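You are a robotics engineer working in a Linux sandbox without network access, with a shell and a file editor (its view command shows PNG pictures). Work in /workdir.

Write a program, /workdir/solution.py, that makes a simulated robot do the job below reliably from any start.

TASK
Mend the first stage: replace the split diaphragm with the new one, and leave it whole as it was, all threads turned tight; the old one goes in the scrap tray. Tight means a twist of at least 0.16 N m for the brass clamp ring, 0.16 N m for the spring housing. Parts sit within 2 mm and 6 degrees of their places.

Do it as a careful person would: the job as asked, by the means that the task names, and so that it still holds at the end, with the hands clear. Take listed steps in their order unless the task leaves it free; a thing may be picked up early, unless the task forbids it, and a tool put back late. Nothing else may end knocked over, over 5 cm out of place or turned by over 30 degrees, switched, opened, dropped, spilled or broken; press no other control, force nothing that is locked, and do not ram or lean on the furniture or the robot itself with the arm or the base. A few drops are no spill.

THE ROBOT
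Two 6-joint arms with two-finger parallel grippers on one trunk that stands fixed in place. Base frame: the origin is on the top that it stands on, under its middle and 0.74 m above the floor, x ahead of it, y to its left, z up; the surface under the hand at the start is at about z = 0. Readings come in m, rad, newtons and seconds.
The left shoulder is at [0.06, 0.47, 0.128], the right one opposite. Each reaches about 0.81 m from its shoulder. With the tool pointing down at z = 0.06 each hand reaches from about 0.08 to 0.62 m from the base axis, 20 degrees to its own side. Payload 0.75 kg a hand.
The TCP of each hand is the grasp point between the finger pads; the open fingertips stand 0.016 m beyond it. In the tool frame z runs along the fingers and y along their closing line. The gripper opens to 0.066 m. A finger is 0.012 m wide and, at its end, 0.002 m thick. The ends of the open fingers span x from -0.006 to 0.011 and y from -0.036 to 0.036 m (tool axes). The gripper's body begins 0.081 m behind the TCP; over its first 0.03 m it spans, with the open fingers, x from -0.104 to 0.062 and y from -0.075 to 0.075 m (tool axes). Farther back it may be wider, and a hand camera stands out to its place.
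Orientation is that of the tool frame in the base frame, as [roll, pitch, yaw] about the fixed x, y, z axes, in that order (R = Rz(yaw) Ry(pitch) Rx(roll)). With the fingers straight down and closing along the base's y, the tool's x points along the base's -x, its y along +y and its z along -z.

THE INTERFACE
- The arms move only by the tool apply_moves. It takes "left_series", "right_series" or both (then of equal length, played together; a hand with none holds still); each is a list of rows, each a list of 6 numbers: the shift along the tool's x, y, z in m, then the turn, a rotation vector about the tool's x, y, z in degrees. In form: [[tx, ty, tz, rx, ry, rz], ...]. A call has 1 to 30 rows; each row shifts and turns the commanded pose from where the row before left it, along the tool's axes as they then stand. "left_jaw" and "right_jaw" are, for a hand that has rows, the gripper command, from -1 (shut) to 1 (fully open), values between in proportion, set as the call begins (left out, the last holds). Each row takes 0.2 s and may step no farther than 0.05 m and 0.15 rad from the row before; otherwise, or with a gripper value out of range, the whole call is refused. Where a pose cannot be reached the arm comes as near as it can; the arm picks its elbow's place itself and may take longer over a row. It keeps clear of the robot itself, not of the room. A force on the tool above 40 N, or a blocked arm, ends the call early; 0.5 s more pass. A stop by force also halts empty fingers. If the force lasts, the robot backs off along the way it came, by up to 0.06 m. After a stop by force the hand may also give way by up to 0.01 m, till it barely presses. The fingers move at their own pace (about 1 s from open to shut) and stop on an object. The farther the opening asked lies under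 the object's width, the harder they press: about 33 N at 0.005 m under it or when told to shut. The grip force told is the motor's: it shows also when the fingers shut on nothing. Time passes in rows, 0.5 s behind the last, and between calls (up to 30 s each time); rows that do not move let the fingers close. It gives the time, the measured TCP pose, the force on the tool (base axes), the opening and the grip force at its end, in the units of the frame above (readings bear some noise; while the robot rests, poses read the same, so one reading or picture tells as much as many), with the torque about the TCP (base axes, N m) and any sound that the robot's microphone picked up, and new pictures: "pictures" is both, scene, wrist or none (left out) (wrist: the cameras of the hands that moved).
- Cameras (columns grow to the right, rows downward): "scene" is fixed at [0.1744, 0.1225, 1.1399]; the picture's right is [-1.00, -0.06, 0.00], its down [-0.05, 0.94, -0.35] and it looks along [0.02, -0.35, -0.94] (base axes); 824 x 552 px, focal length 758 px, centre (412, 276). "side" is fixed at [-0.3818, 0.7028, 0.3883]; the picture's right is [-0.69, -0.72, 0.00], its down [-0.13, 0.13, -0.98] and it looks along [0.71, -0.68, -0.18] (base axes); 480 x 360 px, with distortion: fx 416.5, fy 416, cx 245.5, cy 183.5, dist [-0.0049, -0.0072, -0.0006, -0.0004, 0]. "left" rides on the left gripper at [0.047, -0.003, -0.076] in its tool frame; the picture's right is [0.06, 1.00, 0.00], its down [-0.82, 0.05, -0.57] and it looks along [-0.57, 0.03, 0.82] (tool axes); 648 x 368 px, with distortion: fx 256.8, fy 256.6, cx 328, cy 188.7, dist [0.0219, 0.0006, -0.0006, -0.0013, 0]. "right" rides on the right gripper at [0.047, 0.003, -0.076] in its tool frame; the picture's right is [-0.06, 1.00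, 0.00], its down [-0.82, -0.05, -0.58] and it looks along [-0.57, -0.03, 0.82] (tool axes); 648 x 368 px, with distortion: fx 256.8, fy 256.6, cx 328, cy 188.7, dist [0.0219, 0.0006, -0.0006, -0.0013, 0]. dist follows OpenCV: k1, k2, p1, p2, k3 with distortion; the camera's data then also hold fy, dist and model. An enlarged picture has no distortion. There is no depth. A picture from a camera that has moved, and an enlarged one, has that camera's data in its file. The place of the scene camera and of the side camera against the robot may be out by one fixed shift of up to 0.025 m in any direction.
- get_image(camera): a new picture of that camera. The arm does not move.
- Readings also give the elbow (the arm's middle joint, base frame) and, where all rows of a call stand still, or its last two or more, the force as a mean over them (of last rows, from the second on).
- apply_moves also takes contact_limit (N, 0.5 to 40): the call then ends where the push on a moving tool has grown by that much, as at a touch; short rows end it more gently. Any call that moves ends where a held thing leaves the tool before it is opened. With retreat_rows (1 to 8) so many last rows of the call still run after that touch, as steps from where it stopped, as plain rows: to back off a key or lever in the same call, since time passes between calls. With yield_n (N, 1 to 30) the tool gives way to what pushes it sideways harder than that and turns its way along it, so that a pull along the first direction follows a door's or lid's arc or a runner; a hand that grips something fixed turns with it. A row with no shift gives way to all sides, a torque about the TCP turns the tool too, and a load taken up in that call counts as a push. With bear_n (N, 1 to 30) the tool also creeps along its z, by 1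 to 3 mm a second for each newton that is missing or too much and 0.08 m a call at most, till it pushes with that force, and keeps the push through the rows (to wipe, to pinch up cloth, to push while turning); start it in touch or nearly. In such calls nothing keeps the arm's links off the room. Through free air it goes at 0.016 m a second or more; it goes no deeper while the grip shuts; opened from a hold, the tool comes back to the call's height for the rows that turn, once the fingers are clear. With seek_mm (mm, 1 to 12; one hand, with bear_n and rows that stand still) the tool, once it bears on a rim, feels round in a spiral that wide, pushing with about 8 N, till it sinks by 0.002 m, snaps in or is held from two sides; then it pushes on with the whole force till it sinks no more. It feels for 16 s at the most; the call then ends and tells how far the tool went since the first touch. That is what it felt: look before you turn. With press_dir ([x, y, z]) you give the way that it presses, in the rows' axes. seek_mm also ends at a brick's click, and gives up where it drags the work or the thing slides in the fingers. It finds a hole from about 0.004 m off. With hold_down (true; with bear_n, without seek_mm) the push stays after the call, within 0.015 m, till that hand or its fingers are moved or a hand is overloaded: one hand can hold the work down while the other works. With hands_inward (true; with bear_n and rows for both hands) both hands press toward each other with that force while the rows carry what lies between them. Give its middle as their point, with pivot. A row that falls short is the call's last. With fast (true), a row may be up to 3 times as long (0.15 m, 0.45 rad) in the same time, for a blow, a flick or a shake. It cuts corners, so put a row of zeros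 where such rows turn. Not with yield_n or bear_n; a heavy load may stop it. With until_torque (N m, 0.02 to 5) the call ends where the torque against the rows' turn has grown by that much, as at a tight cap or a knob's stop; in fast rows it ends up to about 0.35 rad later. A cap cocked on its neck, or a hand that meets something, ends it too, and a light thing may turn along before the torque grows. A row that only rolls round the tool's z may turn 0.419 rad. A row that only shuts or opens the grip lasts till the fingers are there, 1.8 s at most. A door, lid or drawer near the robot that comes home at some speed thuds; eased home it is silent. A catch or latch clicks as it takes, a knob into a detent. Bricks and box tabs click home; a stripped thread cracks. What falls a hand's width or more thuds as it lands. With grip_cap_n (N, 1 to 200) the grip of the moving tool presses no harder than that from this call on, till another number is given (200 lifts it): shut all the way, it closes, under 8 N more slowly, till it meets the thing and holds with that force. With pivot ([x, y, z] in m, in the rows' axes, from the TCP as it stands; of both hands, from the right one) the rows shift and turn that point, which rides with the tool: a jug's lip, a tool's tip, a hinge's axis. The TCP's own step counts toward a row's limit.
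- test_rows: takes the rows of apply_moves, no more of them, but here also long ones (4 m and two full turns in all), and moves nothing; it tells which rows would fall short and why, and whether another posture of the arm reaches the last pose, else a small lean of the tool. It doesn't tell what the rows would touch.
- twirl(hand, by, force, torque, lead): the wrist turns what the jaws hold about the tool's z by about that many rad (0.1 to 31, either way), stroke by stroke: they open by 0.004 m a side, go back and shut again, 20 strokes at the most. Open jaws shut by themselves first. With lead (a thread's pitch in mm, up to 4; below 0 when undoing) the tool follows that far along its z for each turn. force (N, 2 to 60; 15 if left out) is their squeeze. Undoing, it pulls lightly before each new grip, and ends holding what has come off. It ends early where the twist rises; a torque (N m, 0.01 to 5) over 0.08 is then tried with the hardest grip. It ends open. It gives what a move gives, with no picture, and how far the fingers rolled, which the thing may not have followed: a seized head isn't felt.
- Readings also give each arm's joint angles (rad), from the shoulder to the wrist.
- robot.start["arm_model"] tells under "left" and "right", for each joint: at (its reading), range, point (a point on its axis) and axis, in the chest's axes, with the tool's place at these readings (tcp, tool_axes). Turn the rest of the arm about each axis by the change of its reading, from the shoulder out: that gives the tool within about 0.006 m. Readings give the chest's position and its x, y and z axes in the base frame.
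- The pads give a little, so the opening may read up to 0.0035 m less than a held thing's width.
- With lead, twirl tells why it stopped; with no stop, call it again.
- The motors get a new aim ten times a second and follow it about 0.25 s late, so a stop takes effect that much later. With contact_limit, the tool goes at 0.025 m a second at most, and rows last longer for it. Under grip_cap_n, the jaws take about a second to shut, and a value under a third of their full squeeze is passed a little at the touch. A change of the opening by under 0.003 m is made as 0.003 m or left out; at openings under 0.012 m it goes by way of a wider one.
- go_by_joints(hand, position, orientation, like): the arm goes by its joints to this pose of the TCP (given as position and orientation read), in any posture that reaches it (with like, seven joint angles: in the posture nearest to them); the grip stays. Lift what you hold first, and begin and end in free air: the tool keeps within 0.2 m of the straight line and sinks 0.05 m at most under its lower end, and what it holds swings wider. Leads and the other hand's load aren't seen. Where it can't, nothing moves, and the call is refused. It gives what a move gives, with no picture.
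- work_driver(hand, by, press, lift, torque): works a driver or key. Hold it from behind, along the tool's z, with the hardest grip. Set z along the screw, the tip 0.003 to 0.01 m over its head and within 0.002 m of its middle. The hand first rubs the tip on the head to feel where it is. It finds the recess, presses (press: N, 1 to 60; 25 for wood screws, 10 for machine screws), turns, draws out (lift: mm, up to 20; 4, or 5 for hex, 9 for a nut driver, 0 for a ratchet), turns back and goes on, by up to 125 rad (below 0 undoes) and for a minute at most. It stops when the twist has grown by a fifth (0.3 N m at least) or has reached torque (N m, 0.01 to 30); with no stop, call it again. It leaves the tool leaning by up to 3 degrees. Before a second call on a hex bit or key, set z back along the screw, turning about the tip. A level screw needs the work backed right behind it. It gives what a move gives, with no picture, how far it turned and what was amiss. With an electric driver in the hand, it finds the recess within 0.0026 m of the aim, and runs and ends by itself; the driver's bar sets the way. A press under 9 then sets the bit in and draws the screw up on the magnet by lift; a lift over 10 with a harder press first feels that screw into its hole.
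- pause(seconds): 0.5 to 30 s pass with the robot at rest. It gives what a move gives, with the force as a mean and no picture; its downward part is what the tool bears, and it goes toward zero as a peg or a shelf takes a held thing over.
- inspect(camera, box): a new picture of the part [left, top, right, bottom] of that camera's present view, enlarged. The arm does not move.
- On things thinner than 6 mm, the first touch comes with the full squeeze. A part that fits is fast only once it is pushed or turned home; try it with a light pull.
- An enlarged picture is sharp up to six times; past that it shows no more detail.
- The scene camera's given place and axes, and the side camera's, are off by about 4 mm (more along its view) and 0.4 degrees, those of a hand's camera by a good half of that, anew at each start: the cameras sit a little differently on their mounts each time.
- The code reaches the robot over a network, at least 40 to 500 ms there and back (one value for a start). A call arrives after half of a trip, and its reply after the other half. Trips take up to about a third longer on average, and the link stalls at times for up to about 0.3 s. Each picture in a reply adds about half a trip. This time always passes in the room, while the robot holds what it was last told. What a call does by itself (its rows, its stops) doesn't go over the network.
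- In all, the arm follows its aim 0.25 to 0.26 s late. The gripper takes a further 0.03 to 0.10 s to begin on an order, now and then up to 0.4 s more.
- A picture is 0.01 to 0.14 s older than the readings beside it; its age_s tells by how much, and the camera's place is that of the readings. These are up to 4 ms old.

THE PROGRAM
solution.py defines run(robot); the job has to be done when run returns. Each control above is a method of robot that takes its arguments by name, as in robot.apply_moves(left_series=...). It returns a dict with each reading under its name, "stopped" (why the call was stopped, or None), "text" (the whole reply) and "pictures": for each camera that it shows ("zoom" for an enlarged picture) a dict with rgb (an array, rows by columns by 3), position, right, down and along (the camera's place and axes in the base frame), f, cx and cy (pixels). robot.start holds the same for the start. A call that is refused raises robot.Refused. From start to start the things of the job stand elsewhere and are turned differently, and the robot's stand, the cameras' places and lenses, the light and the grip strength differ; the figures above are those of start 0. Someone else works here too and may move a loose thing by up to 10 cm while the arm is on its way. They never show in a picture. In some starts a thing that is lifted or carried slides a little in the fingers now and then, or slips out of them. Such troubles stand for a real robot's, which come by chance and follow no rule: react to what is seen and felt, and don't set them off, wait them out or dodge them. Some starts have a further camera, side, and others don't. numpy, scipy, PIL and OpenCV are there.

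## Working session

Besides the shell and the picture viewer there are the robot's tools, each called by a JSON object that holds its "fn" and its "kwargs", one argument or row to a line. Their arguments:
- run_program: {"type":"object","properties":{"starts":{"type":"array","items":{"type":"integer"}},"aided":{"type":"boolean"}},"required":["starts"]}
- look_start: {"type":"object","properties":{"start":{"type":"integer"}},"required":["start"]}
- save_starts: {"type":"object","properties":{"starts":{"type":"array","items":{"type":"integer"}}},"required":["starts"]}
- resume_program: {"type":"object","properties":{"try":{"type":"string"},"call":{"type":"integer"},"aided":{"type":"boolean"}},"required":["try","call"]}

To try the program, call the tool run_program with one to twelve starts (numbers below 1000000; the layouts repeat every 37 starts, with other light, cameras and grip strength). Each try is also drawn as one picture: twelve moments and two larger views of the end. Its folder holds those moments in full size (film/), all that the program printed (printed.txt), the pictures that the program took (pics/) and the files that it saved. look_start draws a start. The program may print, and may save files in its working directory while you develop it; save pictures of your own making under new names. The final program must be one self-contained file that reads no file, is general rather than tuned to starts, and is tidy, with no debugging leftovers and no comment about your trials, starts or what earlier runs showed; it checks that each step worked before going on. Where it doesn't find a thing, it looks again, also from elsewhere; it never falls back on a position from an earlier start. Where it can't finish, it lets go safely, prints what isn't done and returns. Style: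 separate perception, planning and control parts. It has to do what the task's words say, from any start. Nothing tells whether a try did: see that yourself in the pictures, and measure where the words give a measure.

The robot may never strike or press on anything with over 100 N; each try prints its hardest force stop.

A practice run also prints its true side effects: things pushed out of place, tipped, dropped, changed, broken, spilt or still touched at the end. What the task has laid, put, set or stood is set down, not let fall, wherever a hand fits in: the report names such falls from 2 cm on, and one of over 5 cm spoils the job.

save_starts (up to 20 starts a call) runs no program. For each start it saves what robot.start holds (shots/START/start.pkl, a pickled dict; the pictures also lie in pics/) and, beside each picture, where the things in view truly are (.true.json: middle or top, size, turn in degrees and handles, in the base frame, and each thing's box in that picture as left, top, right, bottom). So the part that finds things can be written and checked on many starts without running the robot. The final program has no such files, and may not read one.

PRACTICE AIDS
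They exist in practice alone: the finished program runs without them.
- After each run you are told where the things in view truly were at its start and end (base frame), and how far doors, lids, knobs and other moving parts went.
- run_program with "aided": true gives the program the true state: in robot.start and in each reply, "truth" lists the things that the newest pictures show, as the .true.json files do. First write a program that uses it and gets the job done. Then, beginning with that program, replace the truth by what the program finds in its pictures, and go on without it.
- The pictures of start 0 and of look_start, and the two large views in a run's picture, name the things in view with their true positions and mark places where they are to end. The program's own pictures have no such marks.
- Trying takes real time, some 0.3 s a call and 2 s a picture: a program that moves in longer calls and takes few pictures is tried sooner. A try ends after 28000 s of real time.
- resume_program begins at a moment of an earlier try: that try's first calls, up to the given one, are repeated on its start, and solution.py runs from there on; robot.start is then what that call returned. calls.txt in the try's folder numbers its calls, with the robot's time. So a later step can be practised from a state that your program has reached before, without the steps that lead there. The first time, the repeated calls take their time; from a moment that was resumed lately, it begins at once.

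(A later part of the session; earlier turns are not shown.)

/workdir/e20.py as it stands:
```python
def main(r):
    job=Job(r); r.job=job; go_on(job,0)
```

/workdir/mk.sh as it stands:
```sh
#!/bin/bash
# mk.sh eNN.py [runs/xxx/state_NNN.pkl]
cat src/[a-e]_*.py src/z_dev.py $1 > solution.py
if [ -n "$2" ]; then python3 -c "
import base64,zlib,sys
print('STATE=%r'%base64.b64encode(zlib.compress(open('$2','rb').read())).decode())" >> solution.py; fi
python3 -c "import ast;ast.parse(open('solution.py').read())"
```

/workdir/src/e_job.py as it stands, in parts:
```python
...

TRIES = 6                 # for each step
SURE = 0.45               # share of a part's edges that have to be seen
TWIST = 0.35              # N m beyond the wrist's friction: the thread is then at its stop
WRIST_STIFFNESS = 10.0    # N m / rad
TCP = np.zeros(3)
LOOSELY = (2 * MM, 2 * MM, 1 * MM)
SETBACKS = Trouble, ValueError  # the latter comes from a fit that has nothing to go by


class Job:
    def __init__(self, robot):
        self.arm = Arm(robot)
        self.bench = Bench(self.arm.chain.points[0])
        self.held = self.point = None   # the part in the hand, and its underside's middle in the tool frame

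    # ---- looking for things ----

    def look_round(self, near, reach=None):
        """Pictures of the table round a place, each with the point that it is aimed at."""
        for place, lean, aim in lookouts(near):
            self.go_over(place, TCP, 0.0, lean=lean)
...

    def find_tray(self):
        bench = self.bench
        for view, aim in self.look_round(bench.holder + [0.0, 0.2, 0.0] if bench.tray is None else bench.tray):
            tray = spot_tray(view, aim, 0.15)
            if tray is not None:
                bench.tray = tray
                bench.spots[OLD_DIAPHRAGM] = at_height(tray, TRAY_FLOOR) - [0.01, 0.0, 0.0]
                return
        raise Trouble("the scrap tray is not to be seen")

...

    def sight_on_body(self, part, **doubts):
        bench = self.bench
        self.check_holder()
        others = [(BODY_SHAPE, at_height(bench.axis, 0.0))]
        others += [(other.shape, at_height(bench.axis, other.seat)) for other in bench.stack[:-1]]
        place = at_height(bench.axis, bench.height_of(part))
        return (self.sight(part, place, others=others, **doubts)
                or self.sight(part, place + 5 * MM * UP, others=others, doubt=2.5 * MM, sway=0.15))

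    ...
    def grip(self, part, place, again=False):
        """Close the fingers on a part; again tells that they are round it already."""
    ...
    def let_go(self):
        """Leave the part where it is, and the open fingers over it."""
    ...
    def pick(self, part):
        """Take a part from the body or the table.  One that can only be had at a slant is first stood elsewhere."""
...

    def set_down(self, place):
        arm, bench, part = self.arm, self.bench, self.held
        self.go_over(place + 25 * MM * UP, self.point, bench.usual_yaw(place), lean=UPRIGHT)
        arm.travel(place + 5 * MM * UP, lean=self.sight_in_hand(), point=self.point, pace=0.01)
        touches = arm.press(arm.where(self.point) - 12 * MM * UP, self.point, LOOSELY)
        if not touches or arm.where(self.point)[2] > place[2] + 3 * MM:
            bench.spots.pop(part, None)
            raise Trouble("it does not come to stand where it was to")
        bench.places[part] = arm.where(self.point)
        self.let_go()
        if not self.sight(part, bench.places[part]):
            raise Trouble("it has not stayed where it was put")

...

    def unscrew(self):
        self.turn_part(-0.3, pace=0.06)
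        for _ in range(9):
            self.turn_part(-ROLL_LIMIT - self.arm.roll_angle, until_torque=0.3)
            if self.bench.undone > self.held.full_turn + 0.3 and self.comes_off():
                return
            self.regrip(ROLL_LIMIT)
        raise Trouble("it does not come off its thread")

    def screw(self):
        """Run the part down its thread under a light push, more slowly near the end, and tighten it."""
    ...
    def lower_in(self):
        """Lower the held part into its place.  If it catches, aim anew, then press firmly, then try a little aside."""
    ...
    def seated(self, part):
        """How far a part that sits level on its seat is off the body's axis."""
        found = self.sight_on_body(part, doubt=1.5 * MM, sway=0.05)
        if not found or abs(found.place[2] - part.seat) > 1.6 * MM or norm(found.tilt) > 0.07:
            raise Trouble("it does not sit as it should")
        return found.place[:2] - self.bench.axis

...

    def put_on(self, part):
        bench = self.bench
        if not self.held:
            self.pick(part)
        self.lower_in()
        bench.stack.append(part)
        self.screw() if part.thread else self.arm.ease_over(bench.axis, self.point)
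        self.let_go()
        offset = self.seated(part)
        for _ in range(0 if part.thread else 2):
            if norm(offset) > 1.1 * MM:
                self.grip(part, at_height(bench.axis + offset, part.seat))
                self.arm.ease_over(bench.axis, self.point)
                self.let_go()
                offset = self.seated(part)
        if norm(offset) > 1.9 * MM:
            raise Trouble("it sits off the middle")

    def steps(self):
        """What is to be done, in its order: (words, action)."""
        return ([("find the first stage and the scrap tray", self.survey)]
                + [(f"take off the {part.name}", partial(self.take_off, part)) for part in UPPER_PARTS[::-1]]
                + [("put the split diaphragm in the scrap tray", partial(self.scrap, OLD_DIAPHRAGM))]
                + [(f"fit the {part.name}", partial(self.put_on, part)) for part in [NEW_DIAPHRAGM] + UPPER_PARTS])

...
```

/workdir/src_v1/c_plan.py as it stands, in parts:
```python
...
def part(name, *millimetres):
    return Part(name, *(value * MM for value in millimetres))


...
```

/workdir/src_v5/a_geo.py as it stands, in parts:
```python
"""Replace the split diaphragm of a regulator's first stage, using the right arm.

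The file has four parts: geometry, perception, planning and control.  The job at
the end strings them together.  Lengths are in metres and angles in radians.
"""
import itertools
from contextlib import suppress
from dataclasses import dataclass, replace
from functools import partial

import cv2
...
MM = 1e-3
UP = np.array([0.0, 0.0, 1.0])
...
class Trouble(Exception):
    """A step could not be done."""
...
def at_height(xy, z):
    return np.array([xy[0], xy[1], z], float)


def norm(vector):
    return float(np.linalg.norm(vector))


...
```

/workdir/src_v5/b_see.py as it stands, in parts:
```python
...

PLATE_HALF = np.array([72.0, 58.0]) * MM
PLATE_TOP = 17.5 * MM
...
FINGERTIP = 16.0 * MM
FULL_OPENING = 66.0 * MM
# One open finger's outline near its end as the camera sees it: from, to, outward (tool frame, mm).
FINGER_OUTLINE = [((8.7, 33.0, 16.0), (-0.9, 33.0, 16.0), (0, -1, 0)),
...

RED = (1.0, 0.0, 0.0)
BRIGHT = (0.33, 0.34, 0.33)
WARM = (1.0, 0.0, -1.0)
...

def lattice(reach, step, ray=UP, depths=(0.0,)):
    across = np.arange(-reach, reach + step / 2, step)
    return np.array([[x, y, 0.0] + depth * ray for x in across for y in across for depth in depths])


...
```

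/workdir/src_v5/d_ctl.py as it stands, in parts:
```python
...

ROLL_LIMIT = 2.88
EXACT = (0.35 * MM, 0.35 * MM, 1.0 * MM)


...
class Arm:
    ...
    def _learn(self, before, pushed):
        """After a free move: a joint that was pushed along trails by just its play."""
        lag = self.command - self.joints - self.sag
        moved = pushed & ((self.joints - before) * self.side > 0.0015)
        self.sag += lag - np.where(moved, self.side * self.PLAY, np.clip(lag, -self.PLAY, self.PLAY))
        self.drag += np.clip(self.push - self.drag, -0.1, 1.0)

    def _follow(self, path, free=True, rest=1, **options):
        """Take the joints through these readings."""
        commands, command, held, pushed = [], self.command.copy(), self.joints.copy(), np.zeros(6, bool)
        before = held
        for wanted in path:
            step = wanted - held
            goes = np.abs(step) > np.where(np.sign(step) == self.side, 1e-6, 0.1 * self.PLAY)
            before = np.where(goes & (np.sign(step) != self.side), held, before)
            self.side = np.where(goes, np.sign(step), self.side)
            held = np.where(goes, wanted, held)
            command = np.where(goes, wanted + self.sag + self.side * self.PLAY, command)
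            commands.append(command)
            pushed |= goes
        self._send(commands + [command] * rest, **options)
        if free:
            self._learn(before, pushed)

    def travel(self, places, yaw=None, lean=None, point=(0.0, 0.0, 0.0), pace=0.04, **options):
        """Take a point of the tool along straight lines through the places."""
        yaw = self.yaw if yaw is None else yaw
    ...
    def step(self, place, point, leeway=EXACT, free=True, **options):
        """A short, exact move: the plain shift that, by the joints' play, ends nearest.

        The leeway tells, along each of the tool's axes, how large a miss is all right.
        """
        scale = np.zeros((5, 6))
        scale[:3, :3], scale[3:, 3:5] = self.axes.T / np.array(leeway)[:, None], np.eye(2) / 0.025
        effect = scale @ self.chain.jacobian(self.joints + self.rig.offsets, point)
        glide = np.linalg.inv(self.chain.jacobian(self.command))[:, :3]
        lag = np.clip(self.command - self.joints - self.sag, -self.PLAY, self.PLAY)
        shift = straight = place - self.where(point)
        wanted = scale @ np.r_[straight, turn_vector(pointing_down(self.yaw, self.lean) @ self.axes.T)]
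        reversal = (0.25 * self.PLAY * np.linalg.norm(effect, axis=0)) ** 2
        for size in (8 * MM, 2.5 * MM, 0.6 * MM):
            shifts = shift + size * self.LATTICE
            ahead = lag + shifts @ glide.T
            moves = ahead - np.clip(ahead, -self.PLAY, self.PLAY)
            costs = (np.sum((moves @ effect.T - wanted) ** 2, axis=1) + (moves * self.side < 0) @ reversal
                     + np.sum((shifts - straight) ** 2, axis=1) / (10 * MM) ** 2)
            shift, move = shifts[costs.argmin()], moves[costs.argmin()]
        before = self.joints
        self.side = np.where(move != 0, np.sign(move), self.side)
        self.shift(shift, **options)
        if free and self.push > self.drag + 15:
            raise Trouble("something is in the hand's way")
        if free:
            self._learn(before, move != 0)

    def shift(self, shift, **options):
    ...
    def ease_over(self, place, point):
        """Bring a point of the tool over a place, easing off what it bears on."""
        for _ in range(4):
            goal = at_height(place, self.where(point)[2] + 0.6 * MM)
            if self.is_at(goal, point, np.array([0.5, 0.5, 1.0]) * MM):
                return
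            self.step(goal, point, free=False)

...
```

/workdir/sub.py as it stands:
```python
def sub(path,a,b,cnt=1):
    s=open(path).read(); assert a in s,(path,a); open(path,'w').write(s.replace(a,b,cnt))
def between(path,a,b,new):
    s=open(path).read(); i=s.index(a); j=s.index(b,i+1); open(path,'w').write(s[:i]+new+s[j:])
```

```bash
cd /workdir && python3 - <<'E'
from sub import *
sub('src/a_geo.py','''"""Replace the split diaphragm of a regulator's first stage, using the right arm.

The file has four parts: geometry, perception, planning and control.  The job at
the end strings them together.  Lengths are in metres and angles in radians.
"""''','''"""Replace the split diaphragm of a regulator's first stage, using the right arm.

Pictures of the holder first tell how the arm and its camera differ from their readings.
The upper parts are then taken off and stood on the table, the diaphragm is changed, and
all goes back on in reverse order.  Each part is measured with the hand camera before it
is taken, while it is held and after it is let go.

The file has four parts: geometry, perception, planning and control.  The job at the end
strings them together.  Lengths are in metres and angles in radians.
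"""''')
sub('src/d_ctl.py',"""        if free and self.push > self.drag + 15:
            raise Trouble("something is in the hand's way")
        if free:
            self._learn(before, move != 0)
""","""        if free:
            if self.push > self.drag + BLOCKED:
                raise Trouble("something is in the hand's way")
            self._learn(before, move != 0)
""")
sub('src/d_ctl.py',"""ROLL_LIMIT = 2.88
EXACT = (0.35 * MM, 0.35 * MM, 1.0 * MM)
""","""ROLL_LIMIT = 2.88                         # of the wrist, either way
BLOCKED = 15.0                            # N beyond the joints' friction
EXACT = (0.35 * MM, 0.35 * MM, 1.0 * MM)  # leeways along the tool's axes
LOOSELY = (2 * MM, 2 * MM, 1 * MM)
""")
between('src/e_job.py',"TRIES = 6","class Job:",'''TRIES = 6                       # for each step
SURE = 0.45                     # share of a part's edges that have to be seen
TWIST = 0.35                    # N m beyond the wrist's friction: the thread is then at its stop
WRIST_STIFFNESS = 10.0          # N m / rad
SETBACKS = Trouble, ValueError  # the latter comes from a fit that has nothing to go by
TCP = np.zeros(3)


''')
sub('src/e_job.py',"class Job:\n","class Job:\n    \"\"\"The steps of the repair, each of which checks its own outcome and can be tried anew.\"\"\"\n\n")
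sub('src/e_job.py','''    def find_tray(self):
        bench = self.bench
''','''    def find_tray(self):
        """Find the tray and a spot in it, a little short of its middle so that the hand keeps off what is behind."""
        bench = self.bench
''')
between('src/e_job.py',"    def put_on(self, part):","    def steps(self):",'''    def put_on(self, part):
        bench = self.bench
        if not self.held:
            self.pick(part)
        self.lower_in()
        bench.stack.append(part)
        if part.thread:
            self.screw()
        else:
            self.arm.ease_over(bench.axis, self.point)
        self.let_go()
        offset = self.seated(part)
        for _ in range(2):
            if not part.thread and norm(offset) > 1.1 * MM:
                self.grip(part, at_height(bench.axis + offset, part.seat))
                self.arm.ease_over(bench.axis, self.point)
                self.let_go()
                offset = self.seated(part)
        if norm(offset) > 1.9 * MM:
            raise Trouble("it sits off the middle")

''')
sub('src/e_job.py','''    def sight_on_body(self, part, **doubts):
''','''    def sight_on_body(self, part, **doubts):
        """The uppermost part on the body as it is seen, where it should be or stuck a little higher, or None."""
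''')
sub('src/e_job.py','''    def set_down(self, place):
''','''    def set_down(self, place):
        """Lower the held part until it stands, let go and see that it has stayed."""
''')
sub('src/e_job.py','''    def unscrew(self):
''','''    def unscrew(self):
        """Break the held part loose slowly, then turn it stroke by stroke until it comes off."""
''')
sub('src/b_see.py','''FULL_OPENING = 66.0 * MM
''','''FULL_OPENING = 66.0 * MM
''')
between('src/b_see.py',"PLATE_HALF = ","# One open finger's",'''PLATE_HALF = np.array([72.0, 58.0]) * MM  # the holder's plate
PLATE_TOP = 17.5 * MM
TRAY_HALF = np.array([55.0, 45.0]) * MM
TRAY_RIM, TRAY_FLOOR = 22 * MM, 4 * MM
BOARD_TOP = 17 * MM                       # where the new diaphragm is offered
HOUSING_TOP = 143.3 * MM
HOUSING_HOLE = 3.9 * MM
FINGERTIP = 16.0 * MM                     # beyond the TCP
FULL_OPENING = 66.0 * MM

# The housing on its side.
LYING_TILT = 1.83
LYING_PROFILE = np.array([(0, 24, 35), (22, 13, 13)]) * MM  # from above: places from its middle on, half widths
LYING_MIDDLE = 24 * MM                                      # its middle's height
LYING_NECK = np.array([28, 0, 16.5]) * MM                   # from the table under its middle

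''')
sub('src/b_see.py','RED = (1.0, 0.0, 0.0)\n','# Mixes of red, green and blue.\nRED = (1.0, 0.0, 0.0)\n')
sub('src/b_see.py','''def lattice(reach, step, ray=UP, depths=(0.0,)):
''','''def lattice(reach, step, ray=UP, depths=(0.0,)):
    """A level square grid of shifts, repeated at some depths along a ray."""
''')
E
cat src/[a-e]_*.py > solution.py; awk 'length>120 {print FNR": "length}' solution.py; python3 -c "import solution" ; wc solution.py; grep -n -i "start [0-9]\|trial\|run [0-9]\|todo\|debug\|truth\|open(" solution.py; grep -n -B3 -A3 "^# Perception\|^# Planning\|^# Control\|^# The job" solution.py | head -50
```

```text
 1630  9547 78396 solution.py
105-
106-
107-# =============================================================================
108:# Perception
109-# =============================================================================
110-
111-PLATE_HALF = np.array([72.0, 58.0]) * MM  # the holder's plate
--
612-
613-
614-# =============================================================================
615:# Planning
616-# =============================================================================
617-
618-@dataclass(frozen=True)
--
821-                yield spot
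822-
823-# =============================================================================
824:# Control
825-# =============================================================================
826-
827-ROLL_LIMIT = 2.88                         # of the wrist, either way
--
1138-
1139-
1140-# =============================================================================
1141:# The job
1142-# =============================================================================
1143-
1144-TRIES = 6                       # for each step
```

```bash
cd /workdir && python3 - <<'E'
import glob
for i,f in enumerate(sorted(glob.glob('src/[a-e]_*.py'))):
    s=open(f).read().strip('\n')+'\n'
    open(f,'w').write(('\n\n' if i else '')+s)
E
cat > final.sh <<'E'
#!/bin/bash
cat src/[a-e]_*.py > solution.py; awk 'length>120 {print FNR": "length}' solution.py; python3 -c "import solution"; rm -rf __pycache__; wc -l solution.py
E
chmod +x final.sh; ./final.sh; rm -rf src_v6; cp -r src src_v6
```

```text
1631 solution.py
```

{"fn": "run_program", "kwargs": {
  "starts": [76,77,78,79,80,81,82,83,84,85],
  "aided": true
}}

```text
start 76: the program ran to its end; ended at 734 s after 469 calls; force stops 0; side effects: none; picture: runs/037_start76/film.png
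truly, at the start (base frame, m): first stage body middle [0.275, -0.31, 0.045], turned -82.0 degrees; new diaphragm middle [0.3, -0.526, 0.023], turned -57.0 degrees; spring housing middle [0.275, -0.31, 0.108], turned -82.0 degrees; reducer scrap top [0.311, -0.132, 0.004], turned -91.0 degrees; new part board middle [0.296, -0.528, 0.009], turned -57.0 degrees; first stage leaflet middle [0.505, -0.304, 0.133], turned -98.0 degrees; orange towel middle [0.247, 0.31, 0.019], its own corners [[0.218, 0.262, 0.003], [0.162, 0.346, 0.003], [0.197, 0.359, 0.04], [0.371, 0.226, 0.003]], 36% lying open; scrap tray middle [0.311, -0.132, 0.011], turned -91.0 degrees
truly, at the end (base frame, m): first stage body middle [0.273, -0.31, 0.045], turned -81.0 degrees; new diaphragm middle [0.274, -0.309, 0.091], turned 68.0 degrees; spring housing middle [0.273, -0.31, 0.108], turned 154.0 degrees; split diaphragm middle [0.298, -0.131, 0.01], turned -27.0 degrees; reducer scrap top [0.311, -0.132, 0.004], turned -91.0 degrees; first stage leaflet middle [0.505, -0.304, 0.133], turned -98.0 degrees; scrap tray middle [0.311, -0.132, 0.011], turned -91.0 degrees; new part board middle [0.296, -0.528, 0.009], turned -57.0 degrees; orange towel middle [0.247, 0.31, 0.019], its own corners [[0.218, 0.262, 0.003], [0.162, 0.346, 0.003], [0.197, 0.359, 0.04], [0.371, 0.226, 0.003]], 36% lying open
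The first stage is mended.

start 77: the program ran to its end; ended at 246 s after 158 calls; force stops 0; side effects: none; picture: runs/037_start77/film.png
truly, at the start (base frame, m): first stage body middle [0.285, -0.335, 0.045], turned -83.0 degrees; new diaphragm middle [0.308, -0.487, 0.023], turned -81.0 degrees; spring housing middle [0.285, -0.335, 0.108], turned -83.0 degrees; reducer scrap top [0.309, -0.126, 0.004], turned -87.0 degrees; first stage leaflet middle [0.506, -0.318, 0.133], turned -85.0 degrees; orange towel middle [0.247, 0.31, 0.019], its own corners [[0.218, 0.262, 0.003], [0.162, 0.346, 0.003], [0.197, 0.359, 0.04], [0.371, 0.226, 0.003]], 36% lying open; new part board middle [0.304, -0.487, 0.009], turned -81.0 degrees; scrap tray middle [0.309, -0.126, 0.011], turned -87.0 degrees
truly, at the end (base frame, m): first stage body middle [0.285, -0.335, 0.045], turned -83.0 degrees; new diaphragm middle [0.308, -0.487, 0.023], turned -81.0 degrees; main spring middle [0.285, -0.335, 0.116], turned -83.0 degrees; red spring guide middle [0.285, -0.335, 0.131], turned -83.0 degrees; brass clamp ring middle [0.285, -0.335, 0.091], turned -83.0 degrees; spring housing middle [0.213, -0.05, 0.036], turned -163.0 degrees; reducer scrap top [0.309, -0.126, 0.004], turned -87.0 degrees; scrap tray middle [0.309, -0.126, 0.011], turned -87.0 degrees; orange towel middle [0.247, 0.31, 0.019], its own corners [[0.218, 0.262, 0.003], [0.162, 0.346, 0.003], [0.197, 0.359, 0.04], [0.371, 0.226, 0.003]], 36% lying open; first stage leaflet middle [0.506, -0.318, 0.133], turned -85.0 degrees
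Trying to take off the spring housing: it does not come to stand where it was to.
Trying to take off the spring housing: it does not come to stand where it was to.
Trying to take off the spring housing: it does not come to stand where it was to.
Trying to take off the spring housing: it does not come to stand where it was to.
Trying to take off the spring housing: it does not come to stand where it was to.
Trying to take off the spring housing: it does not come to stand where it was to.
Not done: take off the spring housing; take off the spring with its guide; take off the spring pad; take off the clamp ring; take off the thrust ring; put the split diaphragm in the scrap tray; fit the new diaphragm; fit the thrust ring; fit the clamp ring; fit the spring pad; fit the spring with its guide; fit the spring housing.

start 78: the program ran to its end; ended at 755 s after 545 calls; force stops 0; side effects: none; picture: runs/037_start78/film.png
truly, at the start (base frame, m): first stage body middle [0.268, -0.306, 0.045], turned -88.0 degrees; new diaphragm middle [0.317, -0.534, 0.023], turned -112.0 degrees; spring housing middle [0.268, -0.306, 0.108], turned -88.0 degrees; reducer scrap top [0.315, -0.132, 0.004], turned -84.0 degrees; first stage leaflet middle [0.512, -0.342, 0.133], turned -83.0 degrees; orange towel middle [0.247, 0.31, 0.019], its own corners [[0.218, 0.262, 0.003], [0.162, 0.346, 0.003], [0.197, 0.359, 0.04], [0.371, 0.226, 0.003]], 36% lying open; scrap tray middle [0.315, -0.132, 0.011], turned -84.0 degrees; new part board middle [0.313, -0.533, 0.009], turned -112.0 degrees
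truly, at the end (base frame, m): first stage body middle [0.25, -0.313, 0.045], turned -83.0 degrees; new diaphragm middle [0.25, -0.314, 0.091], turned 101.0 degrees; spring housing middle [0.25, -0.313, 0.108], turned 151.0 degrees; split diaphragm middle [0.304, -0.132, 0.01], turned -32.0 degrees; reducer scrap top [0.315, -0.132, 0.004], turned -84.0 degrees; first stage leaflet middle [0.512, -0.342, 0.133], turned -83.0 degrees; scrap tray middle [0.315, -0.132, 0.011], turned -84.0 degrees; new part board middle [0.313, -0.533, 0.009], turned -112.0 degrees; orange towel middle [0.247, 0.31, 0.019], its own corners [[0.218, 0.262, 0.003], [0.162, 0.346, 0.003], [0.197, 0.359, 0.04], [0.371, 0.226, 0.003]], 36% lying open
Trying to take off the clamp ring: it slipped out of the fingers.
Trying to take off the clamp ring: it slipped out of the fingers.
Trying to take off the clamp ring: the holder was not where it had been.
The first stage is mended.

start 79: the program ran to its end; ended at 652 s after 465 calls; force stops 0; side effects: none; picture: runs/037_start79/film.png
truly, at the start (base frame, m): first stage body middle [0.283, -0.334, 0.045], turned -102.0 degrees; new diaphragm middle [0.271, -0.535, 0.023], turned -109.0 degrees; spring housing middle [0.283, -0.334, 0.108], turned -102.0 degrees; reducer scrap top [0.32, -0.135, 0.004], turned -82.0 degrees; first stage leaflet middle [0.493, -0.335, 0.133], turned -91.0 degrees; new part board middle [0.268, -0.534, 0.009], turned -109.0 degrees; orange towel middle [0.247, 0.31, 0.019], its own corners [[0.218, 0.262, 0.003], [0.162, 0.346, 0.003], [0.197, 0.359, 0.04], [0.371, 0.226, 0.003]], 36% lying open; scrap tray middle [0.32, -0.135, 0.011], turned -82.0 degrees
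truly, at the end (base frame, m): first stage body middle [0.283, -0.334, 0.045], turned -102.0 degrees; new diaphragm middle [0.283, -0.334, 0.091], turned 11.0 degrees; spring housing middle [0.283, -0.334, 0.108], turned 138.0 degrees; split diaphragm middle [0.306, -0.135, 0.01], turned -45.0 degrees; reducer scrap top [0.32, -0.134, 0.004], turned -82.0 degrees; first stage leaflet middle [0.493, -0.335, 0.133], turned -91.0 degrees; new part board middle [0.267, -0.534, 0.009], turned -109.0 degrees; scrap tray middle [0.32, -0.134, 0.011], turned -82.0 degrees; orange towel middle [0.247, 0.31, 0.019], its own corners [[0.218, 0.262, 0.003], [0.162, 0.346, 0.003], [0.197, 0.359, 0.04], [0.371, 0.226, 0.003]], 36% lying open
The first stage is mended.

start 80: the program ran to its end; ended at 754 s after 456 calls; force stops 0; side effects: none; picture: runs/037_start80/film.png
truly, at the start (base frame, m): first stage body middle [0.278, -0.3, 0.045], turned -110.0 degrees; new diaphragm middle [0.309, -0.493, 0.023], turned -101.0 degrees; spring housing middle [0.278, -0.3, 0.108], turned -110.0 degrees; reducer scrap top [0.303, -0.123, 0.004], turned -87.0 degrees; first stage leaflet middle [0.502, -0.268, 0.133], turned -95.0 degrees; new part board middle [0.305, -0.492, 0.009], turned -101.0 degrees; orange towel middle [0.247, 0.31, 0.019], its own corners [[0.218, 0.262, 0.003], [0.162, 0.346, 0.003], [0.197, 0.359, 0.04], [0.371, 0.226, 0.003]], 36% lying open; scrap tray middle [0.303, -0.123, 0.011], turned -87.0 degrees
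truly, at the end (base frame, m): first stage body middle [0.278, -0.3, 0.045], turned -110.0 degrees; new diaphragm middle [0.278, -0.299, 0.091], turned 27.0 degrees; spring housing middle [0.278, -0.3, 0.108], turned 128.0 degrees; split diaphragm middle [0.294, -0.124, 0.01], turned -59.0 degrees; reducer scrap top [0.304, -0.124, 0.004], turned -87.0 degrees; first stage leaflet middle [0.502, -0.268, 0.133], turned -95.0 degrees; scrap tray middle [0.304, -0.124, 0.011], turned -87.0 degrees; new part board middle [0.305, -0.492, 0.009], turned -101.0 degrees; orange towel middle [0.247, 0.31, 0.019], its own corners [[0.218, 0.262, 0.003], [0.162, 0.346, 0.003], [0.197, 0.359, 0.04], [0.371, 0.226, 0.003]], 36% lying open
The first stage is mended.

start 81: the program ran to its end; ended at 792 s after 503 calls; force stops 0; side effects: none; picture: runs/037_start81/film.png
truly, at the start (base frame, m): first stage body middle [0.273, -0.298, 0.045], turned -99.0 degrees; new diaphragm middle [0.296, -0.514, 0.023], turned -59.0 degrees; spring housing middle [0.273, -0.298, 0.108], turned -99.0 degrees; reducer scrap top [0.31, -0.14, 0.004], turned -90.0 degrees; first stage leaflet middle [0.483, -0.296, 0.133], turned -95.0 degrees; new part board middle [0.292, -0.516, 0.009], turned -59.0 degrees; orange towel middle [0.247, 0.31, 0.019], its own corners [[0.218, 0.262, 0.003], [0.162, 0.346, 0.003], [0.197, 0.359, 0.04], [0.371, 0.226, 0.003]], 36% lying open; scrap tray middle [0.31, -0.14, 0.011], turned -90.0 degrees
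truly, at the end (base frame, m): first stage body middle [0.273, -0.298, 0.045], turned -99.0 degrees; new diaphragm middle [0.274, -0.298, 0.091], turned 69.0 degrees; spring housing middle [0.273, -0.298, 0.108], turned 139.0 degrees; split diaphragm middle [0.298, -0.139, 0.01], turned -46.0 degrees; reducer scrap top [0.31, -0.14, 0.004], turned -90.0 degrees; first stage leaflet middle [0.483, -0.296, 0.133], turned -95.0 degrees; scrap tray middle [0.31, -0.14, 0.011], turned -90.0 degrees; new part board middle [0.292, -0.516, 0.009], turned -59.0 degrees; orange towel middle [0.247, 0.31, 0.019], its own corners [[0.218, 0.262, 0.003], [0.162, 0.346, 0.003], [0.197, 0.359, 0.04], [0.371, 0.226, 0.003]], 36% lying open
Trying to fit the spring pad: it first had to be stood where the upright hand can take it.
The first stage is mended.

start 82: the program ran to its end; ended at 662 s after 469 calls; force stops 0; side effects: none; picture: runs/037_start82/film.png
truly, at the start (base frame, m): first stage body middle [0.273, -0.301, 0.045], turned -79.0 degrees; new diaphragm middle [0.278, -0.485, 0.023], turned -119.0 degrees; spring housing middle [0.273, -0.301, 0.108], turned -79.0 degrees; reducer scrap top [0.308, -0.132, 0.004], turned -97.0 degrees; first stage leaflet middle [0.495, -0.293, 0.133], turned -85.0 degrees; orange towel middle [0.247, 0.31, 0.019], its own corners [[0.218, 0.262, 0.003], [0.162, 0.346, 0.003], [0.197, 0.359, 0.04], [0.371, 0.226, 0.003]], 36% lying open; new part board middle [0.275, -0.483, 0.009], turned -119.0 degrees; scrap tray middle [0.308, -0.132, 0.011], turned -97.0 degrees
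truly, at the end (base frame, m): first stage body middle [0.272, -0.301, 0.045], turned -79.0 degrees; spring housing middle [0.272, -0.301, 0.108], turned 160.0 degrees; split diaphragm middle [0.298, -0.132, 0.01], turned -25.0 degrees; reducer scrap top [0.308, -0.132, 0.004], turned -97.0 degrees; first stage leaflet middle [0.495, -0.293, 0.133], turned -85.0 degrees; scrap tray middle [0.308, -0.132, 0.011], turned -97.0 degrees; new part board middle [0.275, -0.483, 0.009], turned -119.0 degrees; orange towel middle [0.247, 0.31, 0.019], its own corners [[0.218, 0.262, 0.003], [0.162, 0.346, 0.003], [0.197, 0.359, 0.04], [0.371, 0.226, 0.003]], 36% lying open
The first stage is mended.

start 83: the program ran to its end; ended at 784 s after 492 calls; force stops 0; side effects: none; picture: runs/037_start83/film.png
truly, at the start (base frame, m): first stage body middle [0.283, -0.315, 0.045], turned -127.0 degrees; new diaphragm middle [0.312, -0.487, 0.023], turned -98.0 degrees; spring housing middle [0.283, -0.315, 0.108], turned -127.0 degrees; reducer scrap top [0.333, -0.103, 0.004], turned -80.0 degrees; new part board middle [0.308, -0.487, 0.009], turned -98.0 degrees; first stage leaflet middle [0.503, -0.316, 0.133], turned -91.0 degrees; orange towel middle [0.247, 0.31, 0.019], its own corners [[0.218, 0.262, 0.003], [0.162, 0.346, 0.003], [0.197, 0.359, 0.04], [0.371, 0.226, 0.003]], 36% lying open
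truly, at the end (base frame, m): first stage body middle [0.283, -0.315, 0.045], turned -127.0 degrees; new diaphragm middle [0.284, -0.315, 0.091], turned 23.0 degrees; spring housing middle [0.283, -0.315, 0.108], turned 112.0 degrees; split diaphragm middle [0.321, -0.107, 0.01], turned -69.0 degrees; reducer scrap top [0.333, -0.103, 0.004], turned -80.0 degrees; first stage leaflet middle [0.503, -0.316, 0.133], turned -91.0 degrees; new part board middle [0.307, -0.487, 0.009], turned -98.0 degrees; scrap tray middle [0.333, -0.103, 0.011], turned -80.0 degrees; orange towel middle [0.247, 0.31, 0.019], its own corners [[0.218, 0.262, 0.003], [0.162, 0.346, 0.003], [0.197, 0.359, 0.04], [0.371, 0.226, 0.003]], 36% lying open
The first stage is mended.

start 84: the program ran to its end; ended at 692 s after 488 calls; force stops 0; side effects: none; picture: runs/037_start84/film.png
truly, at the start (base frame, m): first stage body middle [0.279, -0.309, 0.045], turned -96.0 degrees; new diaphragm middle [0.285, -0.506, 0.023], turned -102.0 degrees; spring housing middle [0.279, -0.309, 0.108], turned -96.0 degrees; reducer scrap top [0.306, -0.134, 0.004], turned -91.0 degrees; first stage leaflet middle [0.471, -0.287, 0.133], turned -91.0 degrees; new part board middle [0.281, -0.505, 0.009], turned -102.0 degrees; orange towel middle [0.248, 0.31, 0.019], its own corners [[0.218, 0.262, 0.003], [0.162, 0.346, 0.003], [0.197, 0.359, 0.04], [0.371, 0.225, 0.003]], 36% lying open; scrap tray middle [0.306, -0.134, 0.011], turned -91.0 degrees
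truly, at the end (base frame, m): first stage body middle [0.279, -0.309, 0.045], turned -96.0 degrees; new diaphragm middle [0.278, -0.308, 0.091], turned 21.0 degrees; spring housing middle [0.279, -0.309, 0.108], turned 144.0 degrees; split diaphragm middle [0.295, -0.135, 0.01], turned -41.0 degrees; reducer scrap top [0.306, -0.134, 0.004], turned -91.0 degrees; first stage leaflet middle [0.471, -0.287, 0.133], turned -91.0 degrees; scrap tray middle [0.306, -0.134, 0.011], turned -91.0 degrees; new part board middle [0.281, -0.505, 0.009], turned -102.0 degrees; orange towel middle [0.248, 0.31, 0.019], its own corners [[0.218, 0.262, 0.003], [0.162, 0.346, 0.003], [0.197, 0.359, 0.04], [0.371, 0.225, 0.003]], 36% lying open
The first stage is mended.

start 85: the program ran to its end; ended at 832 s after 511 calls; force stops 0; side effects: none; picture: runs/037_start85/film.png
truly, at the start (base frame, m): first stage body middle [0.265, -0.334, 0.045], turned -99.0 degrees; new diaphragm middle [0.295, -0.504, 0.023], turned -87.0 degrees; spring housing middle [0.265, -0.334, 0.108], turned -99.0 degrees; reducer scrap top [0.304, -0.104, 0.004], turned -90.0 degrees; first stage leaflet middle [0.479, -0.359, 0.133], turned -88.0 degrees; new part board middle [0.291, -0.504, 0.009], turned -87.0 degrees; orange towel middle [0.248, 0.31, 0.019], its own corners [[0.218, 0.262, 0.003], [0.162, 0.346, 0.003], [0.197, 0.359, 0.04], [0.371, 0.225, 0.003]], 36% lying open; scrap tray middle [0.304, -0.104, 0.011], turned -90.0 degrees
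truly, at the end (base frame, m): first stage body middle [0.265, -0.334, 0.045], turned -99.0 degrees; new diaphragm middle [0.265, -0.334, 0.091], turned 35.0 degrees; spring housing middle [0.265, -0.334, 0.108], turned 139.0 degrees; split diaphragm middle [0.294, -0.103, 0.01], turned -41.0 degrees; reducer scrap top [0.304, -0.104, 0.004], turned -90.0 degrees; first stage leaflet middle [0.479, -0.359, 0.133], turned -88.0 degrees; new part board middle [0.291, -0.504, 0.009], turned -87.0 degrees; orange towel middle [0.248, 0.31, 0.019], its own corners [[0.218, 0.262, 0.003], [0.162, 0.346, 0.003], [0.197, 0.359, 0.04], [0.371, 0.225, 0.003]], 36% lying open; scrap tray middle [0.304, -0.104, 0.011], turned -90.0 degrees
Trying to fit the clamp ring: it first had to be stood where the upright hand can take it.
The first stage is mended.
```

```bash
cd /workdir && ls runs/037_start77 runs/037_start77/pics | head -50 | tr '\n' ' '; echo; sed -n 55,85p runs/037_start77/calls.txt | cut -c1-200
```

```text
runs/037_start77: calls.txt film film.png pics printed.txt solution.py  runs/037_start77/pics: 000_left.json 000_left.png 000_right.json 000_right.png 000_scene.json 000_scene.png 000_side.json 000_side.png 002_right.json 002_right.png 003_zoom.json 003_zoom.png 006_zoom.json 006_zoom.png 008_zoom.json 008_zoom.png 011_zoom.json 011_zoom.png 013_zoom.json 013_zoom.png 017_right.json 017_right.png 025_zoom.json 025_zoom.png 026_zoom.json 026_zoom.png 037_zoom.json 037_zoom.png 045_zoom.json 045_zoom.png 052_zoom.json 052_zoom.png 059_zoom.json 059_zoom.png 071_zoom.json 071_zoom.png 080_right.json 080_right.png 083_zoom.json 083_zoom.png 091_right.json 
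55 94.4 s inspect
56 96.3 s apply_moves
57 97.5 s apply_moves
58 98.7 s apply_moves
59 99.6 s apply_moves
60 102.7 s apply_moves
61 105.7 s apply_moves
62 105.9 s get_image
63 106.5 s test_rows
64 110.2 s apply_moves
65 110.5 s inspect
66 112.5 s apply_moves
67 113.7 s apply_moves
68 114.6 s apply_moves
69 117.8 s apply_moves
70 120.5 s apply_moves
71 120.8 s get_image
72 121.3 s test_rows
73 125.1 s apply_moves
74 125.3 s inspect
75 127.4 s apply_moves
76 128.5 s apply_moves
77 129.7 s apply_moves
78 130.9 s apply_moves
79 131.8 s apply_moves
80 134.9 s apply_moves
81 137.9 s apply_moves
82 138.1 s get_image
83 140.2 s apply_moves
84 140.4 s get_image
85 141.0 s test_rows
```

```bash
cd /workdir && ./mk.sh e20.py && echo built
```

```text
built
```

{"fn": "run_program", "kwargs": {
  "starts": [77,78],
  "aided": true
}}

```text
start 77: the program ran to its end; ended at 741 s after 480 calls; force stops 0; side effects: none; picture: runs/038_start77/film.png
truly, at the start (base frame, m): first stage body middle [0.285, -0.335, 0.045], turned -83.0 degrees; new diaphragm middle [0.308, -0.487, 0.023], turned -81.0 degrees; spring housing middle [0.285, -0.335, 0.108], turned -83.0 degrees; reducer scrap top [0.309, -0.126, 0.004], turned -87.0 degrees; first stage leaflet middle [0.506, -0.318, 0.133], turned -85.0 degrees; orange towel middle [0.247, 0.31, 0.019], its own corners [[0.218, 0.262, 0.003], [0.162, 0.346, 0.003], [0.197, 0.359, 0.04], [0.371, 0.226, 0.003]], 36% lying open; new part board middle [0.304, -0.487, 0.009], turned -81.0 degrees; scrap tray middle [0.309, -0.126, 0.011], turned -87.0 degrees
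truly, at the end (base frame, m): first stage body middle [0.284, -0.335, 0.045], turned -82.0 degrees; new diaphragm middle [0.283, -0.335, 0.091], turned 39.0 degrees; spring housing middle [0.284, -0.335, 0.108], turned 156.0 degrees; split diaphragm middle [0.299, -0.126, 0.01], turned -23.0 degrees; reducer scrap top [0.309, -0.126, 0.004], turned -87.0 degrees; first stage leaflet middle [0.506, -0.318, 0.133], turned -85.0 degrees; new part board middle [0.304, -0.487, 0.009], turned -81.0 degrees; scrap tray middle [0.309, -0.126, 0.011], turned -87.0 degrees; orange towel middle [0.247, 0.31, 0.019], its own corners [[0.218, 0.262, 0.003], [0.162, 0.346, 0.003], [0.197, 0.359, 0.04], [0.371, 0.226, 0.003]], 36% lying open

start 78: the program ran to its end; ended at 733 s after 528 calls; force stops 0; side effects: none; picture: runs/038_start78/film.png
truly, at the start (base frame, m): first stage body middle [0.268, -0.306, 0.045], turned -88.0 degrees; new diaphragm middle [0.317, -0.534, 0.023], turned -112.0 degrees; spring housing middle [0.268, -0.306, 0.108], turned -88.0 degrees; reducer scrap top [0.315, -0.132, 0.004], turned -84.0 degrees; first stage leaflet middle [0.512, -0.342, 0.133], turned -83.0 degrees; orange towel middle [0.247, 0.31, 0.019], its own corners [[0.218, 0.262, 0.003], [0.162, 0.346, 0.003], [0.197, 0.359, 0.04], [0.371, 0.226, 0.003]], 36% lying open; scrap tray middle [0.315, -0.132, 0.011], turned -84.0 degrees; new part board middle [0.313, -0.533, 0.009], turned -112.0 degrees
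truly, at the end (base frame, m): first stage body middle [0.268, -0.306, 0.045], turned -88.0 degrees; new diaphragm middle [0.268, -0.306, 0.091], turned 15.0 degrees; spring housing middle [0.268, -0.306, 0.108], turned 150.0 degrees; split diaphragm middle [0.306, -0.13, 0.01], turned -35.0 degrees; reducer scrap top [0.315, -0.132, 0.004], turned -84.0 degrees; first stage leaflet middle [0.512, -0.342, 0.133], turned -83.0 degrees; scrap tray middle [0.315, -0.132, 0.011], turned -84.0 degrees; new part board middle [0.313, -0.533, 0.009], turned -112.0 degrees; orange towel middle [0.247, 0.31, 0.019], its own corners [[0.218, 0.262, 0.003], [0.162, 0.346, 0.003], [0.197, 0.359, 0.04], [0.371, 0.226, 0.003]], 36% lying open
```

```bash
cd /workdir && grep -h "Trying to\|GAVE UP\|ALL DONE\|Traceback\|!!" runs/038_start7?/out.txt | cut -c1-160; grep -n "calibrate" runs/038_start77/out.txt | tail -1 | cut -c1-200; sed -n '/== mark.*stage 1/,/== mark.*stage 2/p' runs/038_start77/out.txt | tail -22 | cut -c1-190; sed -n 36,54p runs/037_start77/calls.txt | tr '\n' ';'; echo; ls runs/037_start77/pics | grep png | tr '\n' ' '
```

```text
ALL DONE
Trying to fit the clamp ring: it does not hang true enough in the fingers for its thread.
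ALL DONE
13:  #11 calibrate [ 291.3 -337.8] share=1.04 [ -0.    2.5   1.9 -19.2 -29.8 -99.3  -1.6   0.2   0.2  -2.5   0.7   5.6   1.3]
#459 put_on.screw.lift t=698 p=[ 289.2 -337.3   75. ] tilt=[ 0.3 -0.7] j6=-2.87 F=[0, 2, 10] Tz=0.1 w=48.1 
#460 put_on.screw.roll t=704 p=[ 289.7 -337.2   74.1] tilt=[ 0.3 -0.9] j6=2.87 F=[1, 2, 0] Tz=0.11 w=48.0 
#461 screw.regrip.relax t=706 p=[ 288.6 -337.7   74. ] tilt=[ 0.  -0.8] j6=2.88 F=[1, -1, -5] Tz=-0.05 w=60.0 
#462 screw.regrip.roll t=710 tips=[ 288.2 -337.9   89.5] tilt=[ 0.1 -0.9] j6=-2.88 F=[1, 0, -4] Tz=-0.02 w=60.0 
  #463 fit screw.regrip.sight spring housi d=[-0.1 -0.6  0.4] at [ 289.6 -337.9   74. ] tilt=[-0.1  0.2] share=0.82 | spring [284, -335, 73] y90 t0 ; first [284, -335, 0] y-82 t0
#464 regrip.grip.relax t=712 tips=[ 288.1 -337.7   90. ] tilt=[-0.  -0.9] j6=-2.88 F=[3, 1, -8] Tz=-0.03 w=47.5 
#465 put_on.screw.lift t=713 p=[ 289.5 -337.3   74.6] tilt=[-0.1 -1. ] j6=-2.87 F=[2, -2, 0] Tz=0.01 w=47.5 
#466 put_on.screw.roll t=722 p=[ 290.2 -337.5   74.1] tilt=[ 0.1 -1.7] j6=0.01 F=[5, 4, -1] Tz=0.11 w=47.5 
#467 put_on.screw.roll t=727 p=[ 289.8 -337.6   73.3] tilt=[-0.4 -1.4] j6=2.22 F=[-2, -1, 0] Tz=-0.3 w=47.5 stopped in row 23 (right hand): the torque grew by the amount asked; the commanded
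#468 put_on.screw.roll t=728 p=[ 289.7 -337.6   73.3] tilt=[-0.4 -1.3] j6=2.22 F=[-2, 0, -1] Tz=-0.29 w=47.5 
#469 screw.tighten.roll t=729 p=[ 289.7 -337.6   73.4] tilt=[-0.4 -1.3] j6=2.22 F=[-1, -1, 0] Tz=0.3 w=47.5 
#470 screw.tighten.roll t=730 p=[ 289.7 -337.7   73.3] tilt=[-0.5 -1.3] j6=2.25 F=[3, 1, 2] Tz=0.56 w=47.5 
#471 put_on.let_go.relax t=731 p=[ 289.8 -337.6   73.2] tilt=[-0.5 -1.4] j6=2.25 F=[2, 1, 10] Tz=-0.07 w=47.5 
#472 put_on.let_go.set_jaws t=732 p=[ 291.7 -336.8   73.3] tilt=[-0.3 -1.9] j6=2.24 F=[1, 1, 0] Tz=0.0 w=61.5 
#473 put_on.let_go.lift t=734 tips=[ 292.2 -338.3  157.9] tilt=[-0.2 -2.3] j6=2.23 F=[1, 1, -5] Tz=-0.01 w=61.5 
#474 put_on.let_go.set_jaws t=736 tips=[ 292.2 -338.3  158.6] tilt=[-0.1 -2.3] j6=2.23 F=[2, 2, -4] Tz=0.01 w=65.5 
  #475 holder [ 290.  -337.5] 4.840 n=68
  #476 fit seated.sight_on_body.sight spring housi d=[ 0.2 -1.3  0.5] at [ 290.1 -338.9   72.9] tilt=[-0.9 -0.1] share=0.89 | spring [284, -335, 72] y156 t0 ; first [284, -335, 0] y-82 t0
ALL DONE
#477 withdraw.rise.relax t=737 tips=[ 292.5 -338.3  159.1] tilt=[-0.  -2.5] j6=2.23 F=[1, 1, 0] Tz=-0.01 w=65.5 
#478 withdraw.rise.lift t=739 tips=[ 292.3 -339.9  178. ] tilt=[-0.  -2.4] j6=2.22 F=[1, 2, -7] Tz=0.01 w=65.5 
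#479 withdraw.lift t=741 tips=[ 293.2 -339.1  237.3] tilt=[-0.  -2.5] j6=2.22 F=[-6, -4, -6] Tz=-0.05 w=65.5 
36 53.2 s inspect;37 55.0 s apply_moves;38 58.9 s apply_moves;39 60.4 s apply_moves;40 64.3 s apply_moves;41 64.5 s inspect;42 66.2 s apply_moves;43 70.3 s apply_moves;44 71.8 s apply_moves;45 75.7 s apply_moves;46 75.9 s inspect;47 77.4 s apply_moves;48 79.2 s apply_moves;49 83.2 s apply_moves;50 84.5 s apply_moves;51 86.2 s apply_moves;52 88.3 s apply_moves;53 89.2 s apply_moves;54 94.2 s apply_moves;
000_left.png 000_right.png 000_scene.png 000_side.png 002_right.png 003_zoom.png 006_zoom.png 008_zoom.png 011_zoom.png 013_zoom.png 017_right.png 025_zoom.png 026_zoom.png 037_zoom.png 045_zoom.png 052_zoom.png 059_zoom.png 071_zoom.png 080_right.png 083_zoom.png 091_right.png 094_zoom.png 104_right.png 106_right.png 110_zoom.png 118_right.png 121_zoom.png 130_right.png 132_right.png 135_zoom.png 146_right.png 
```

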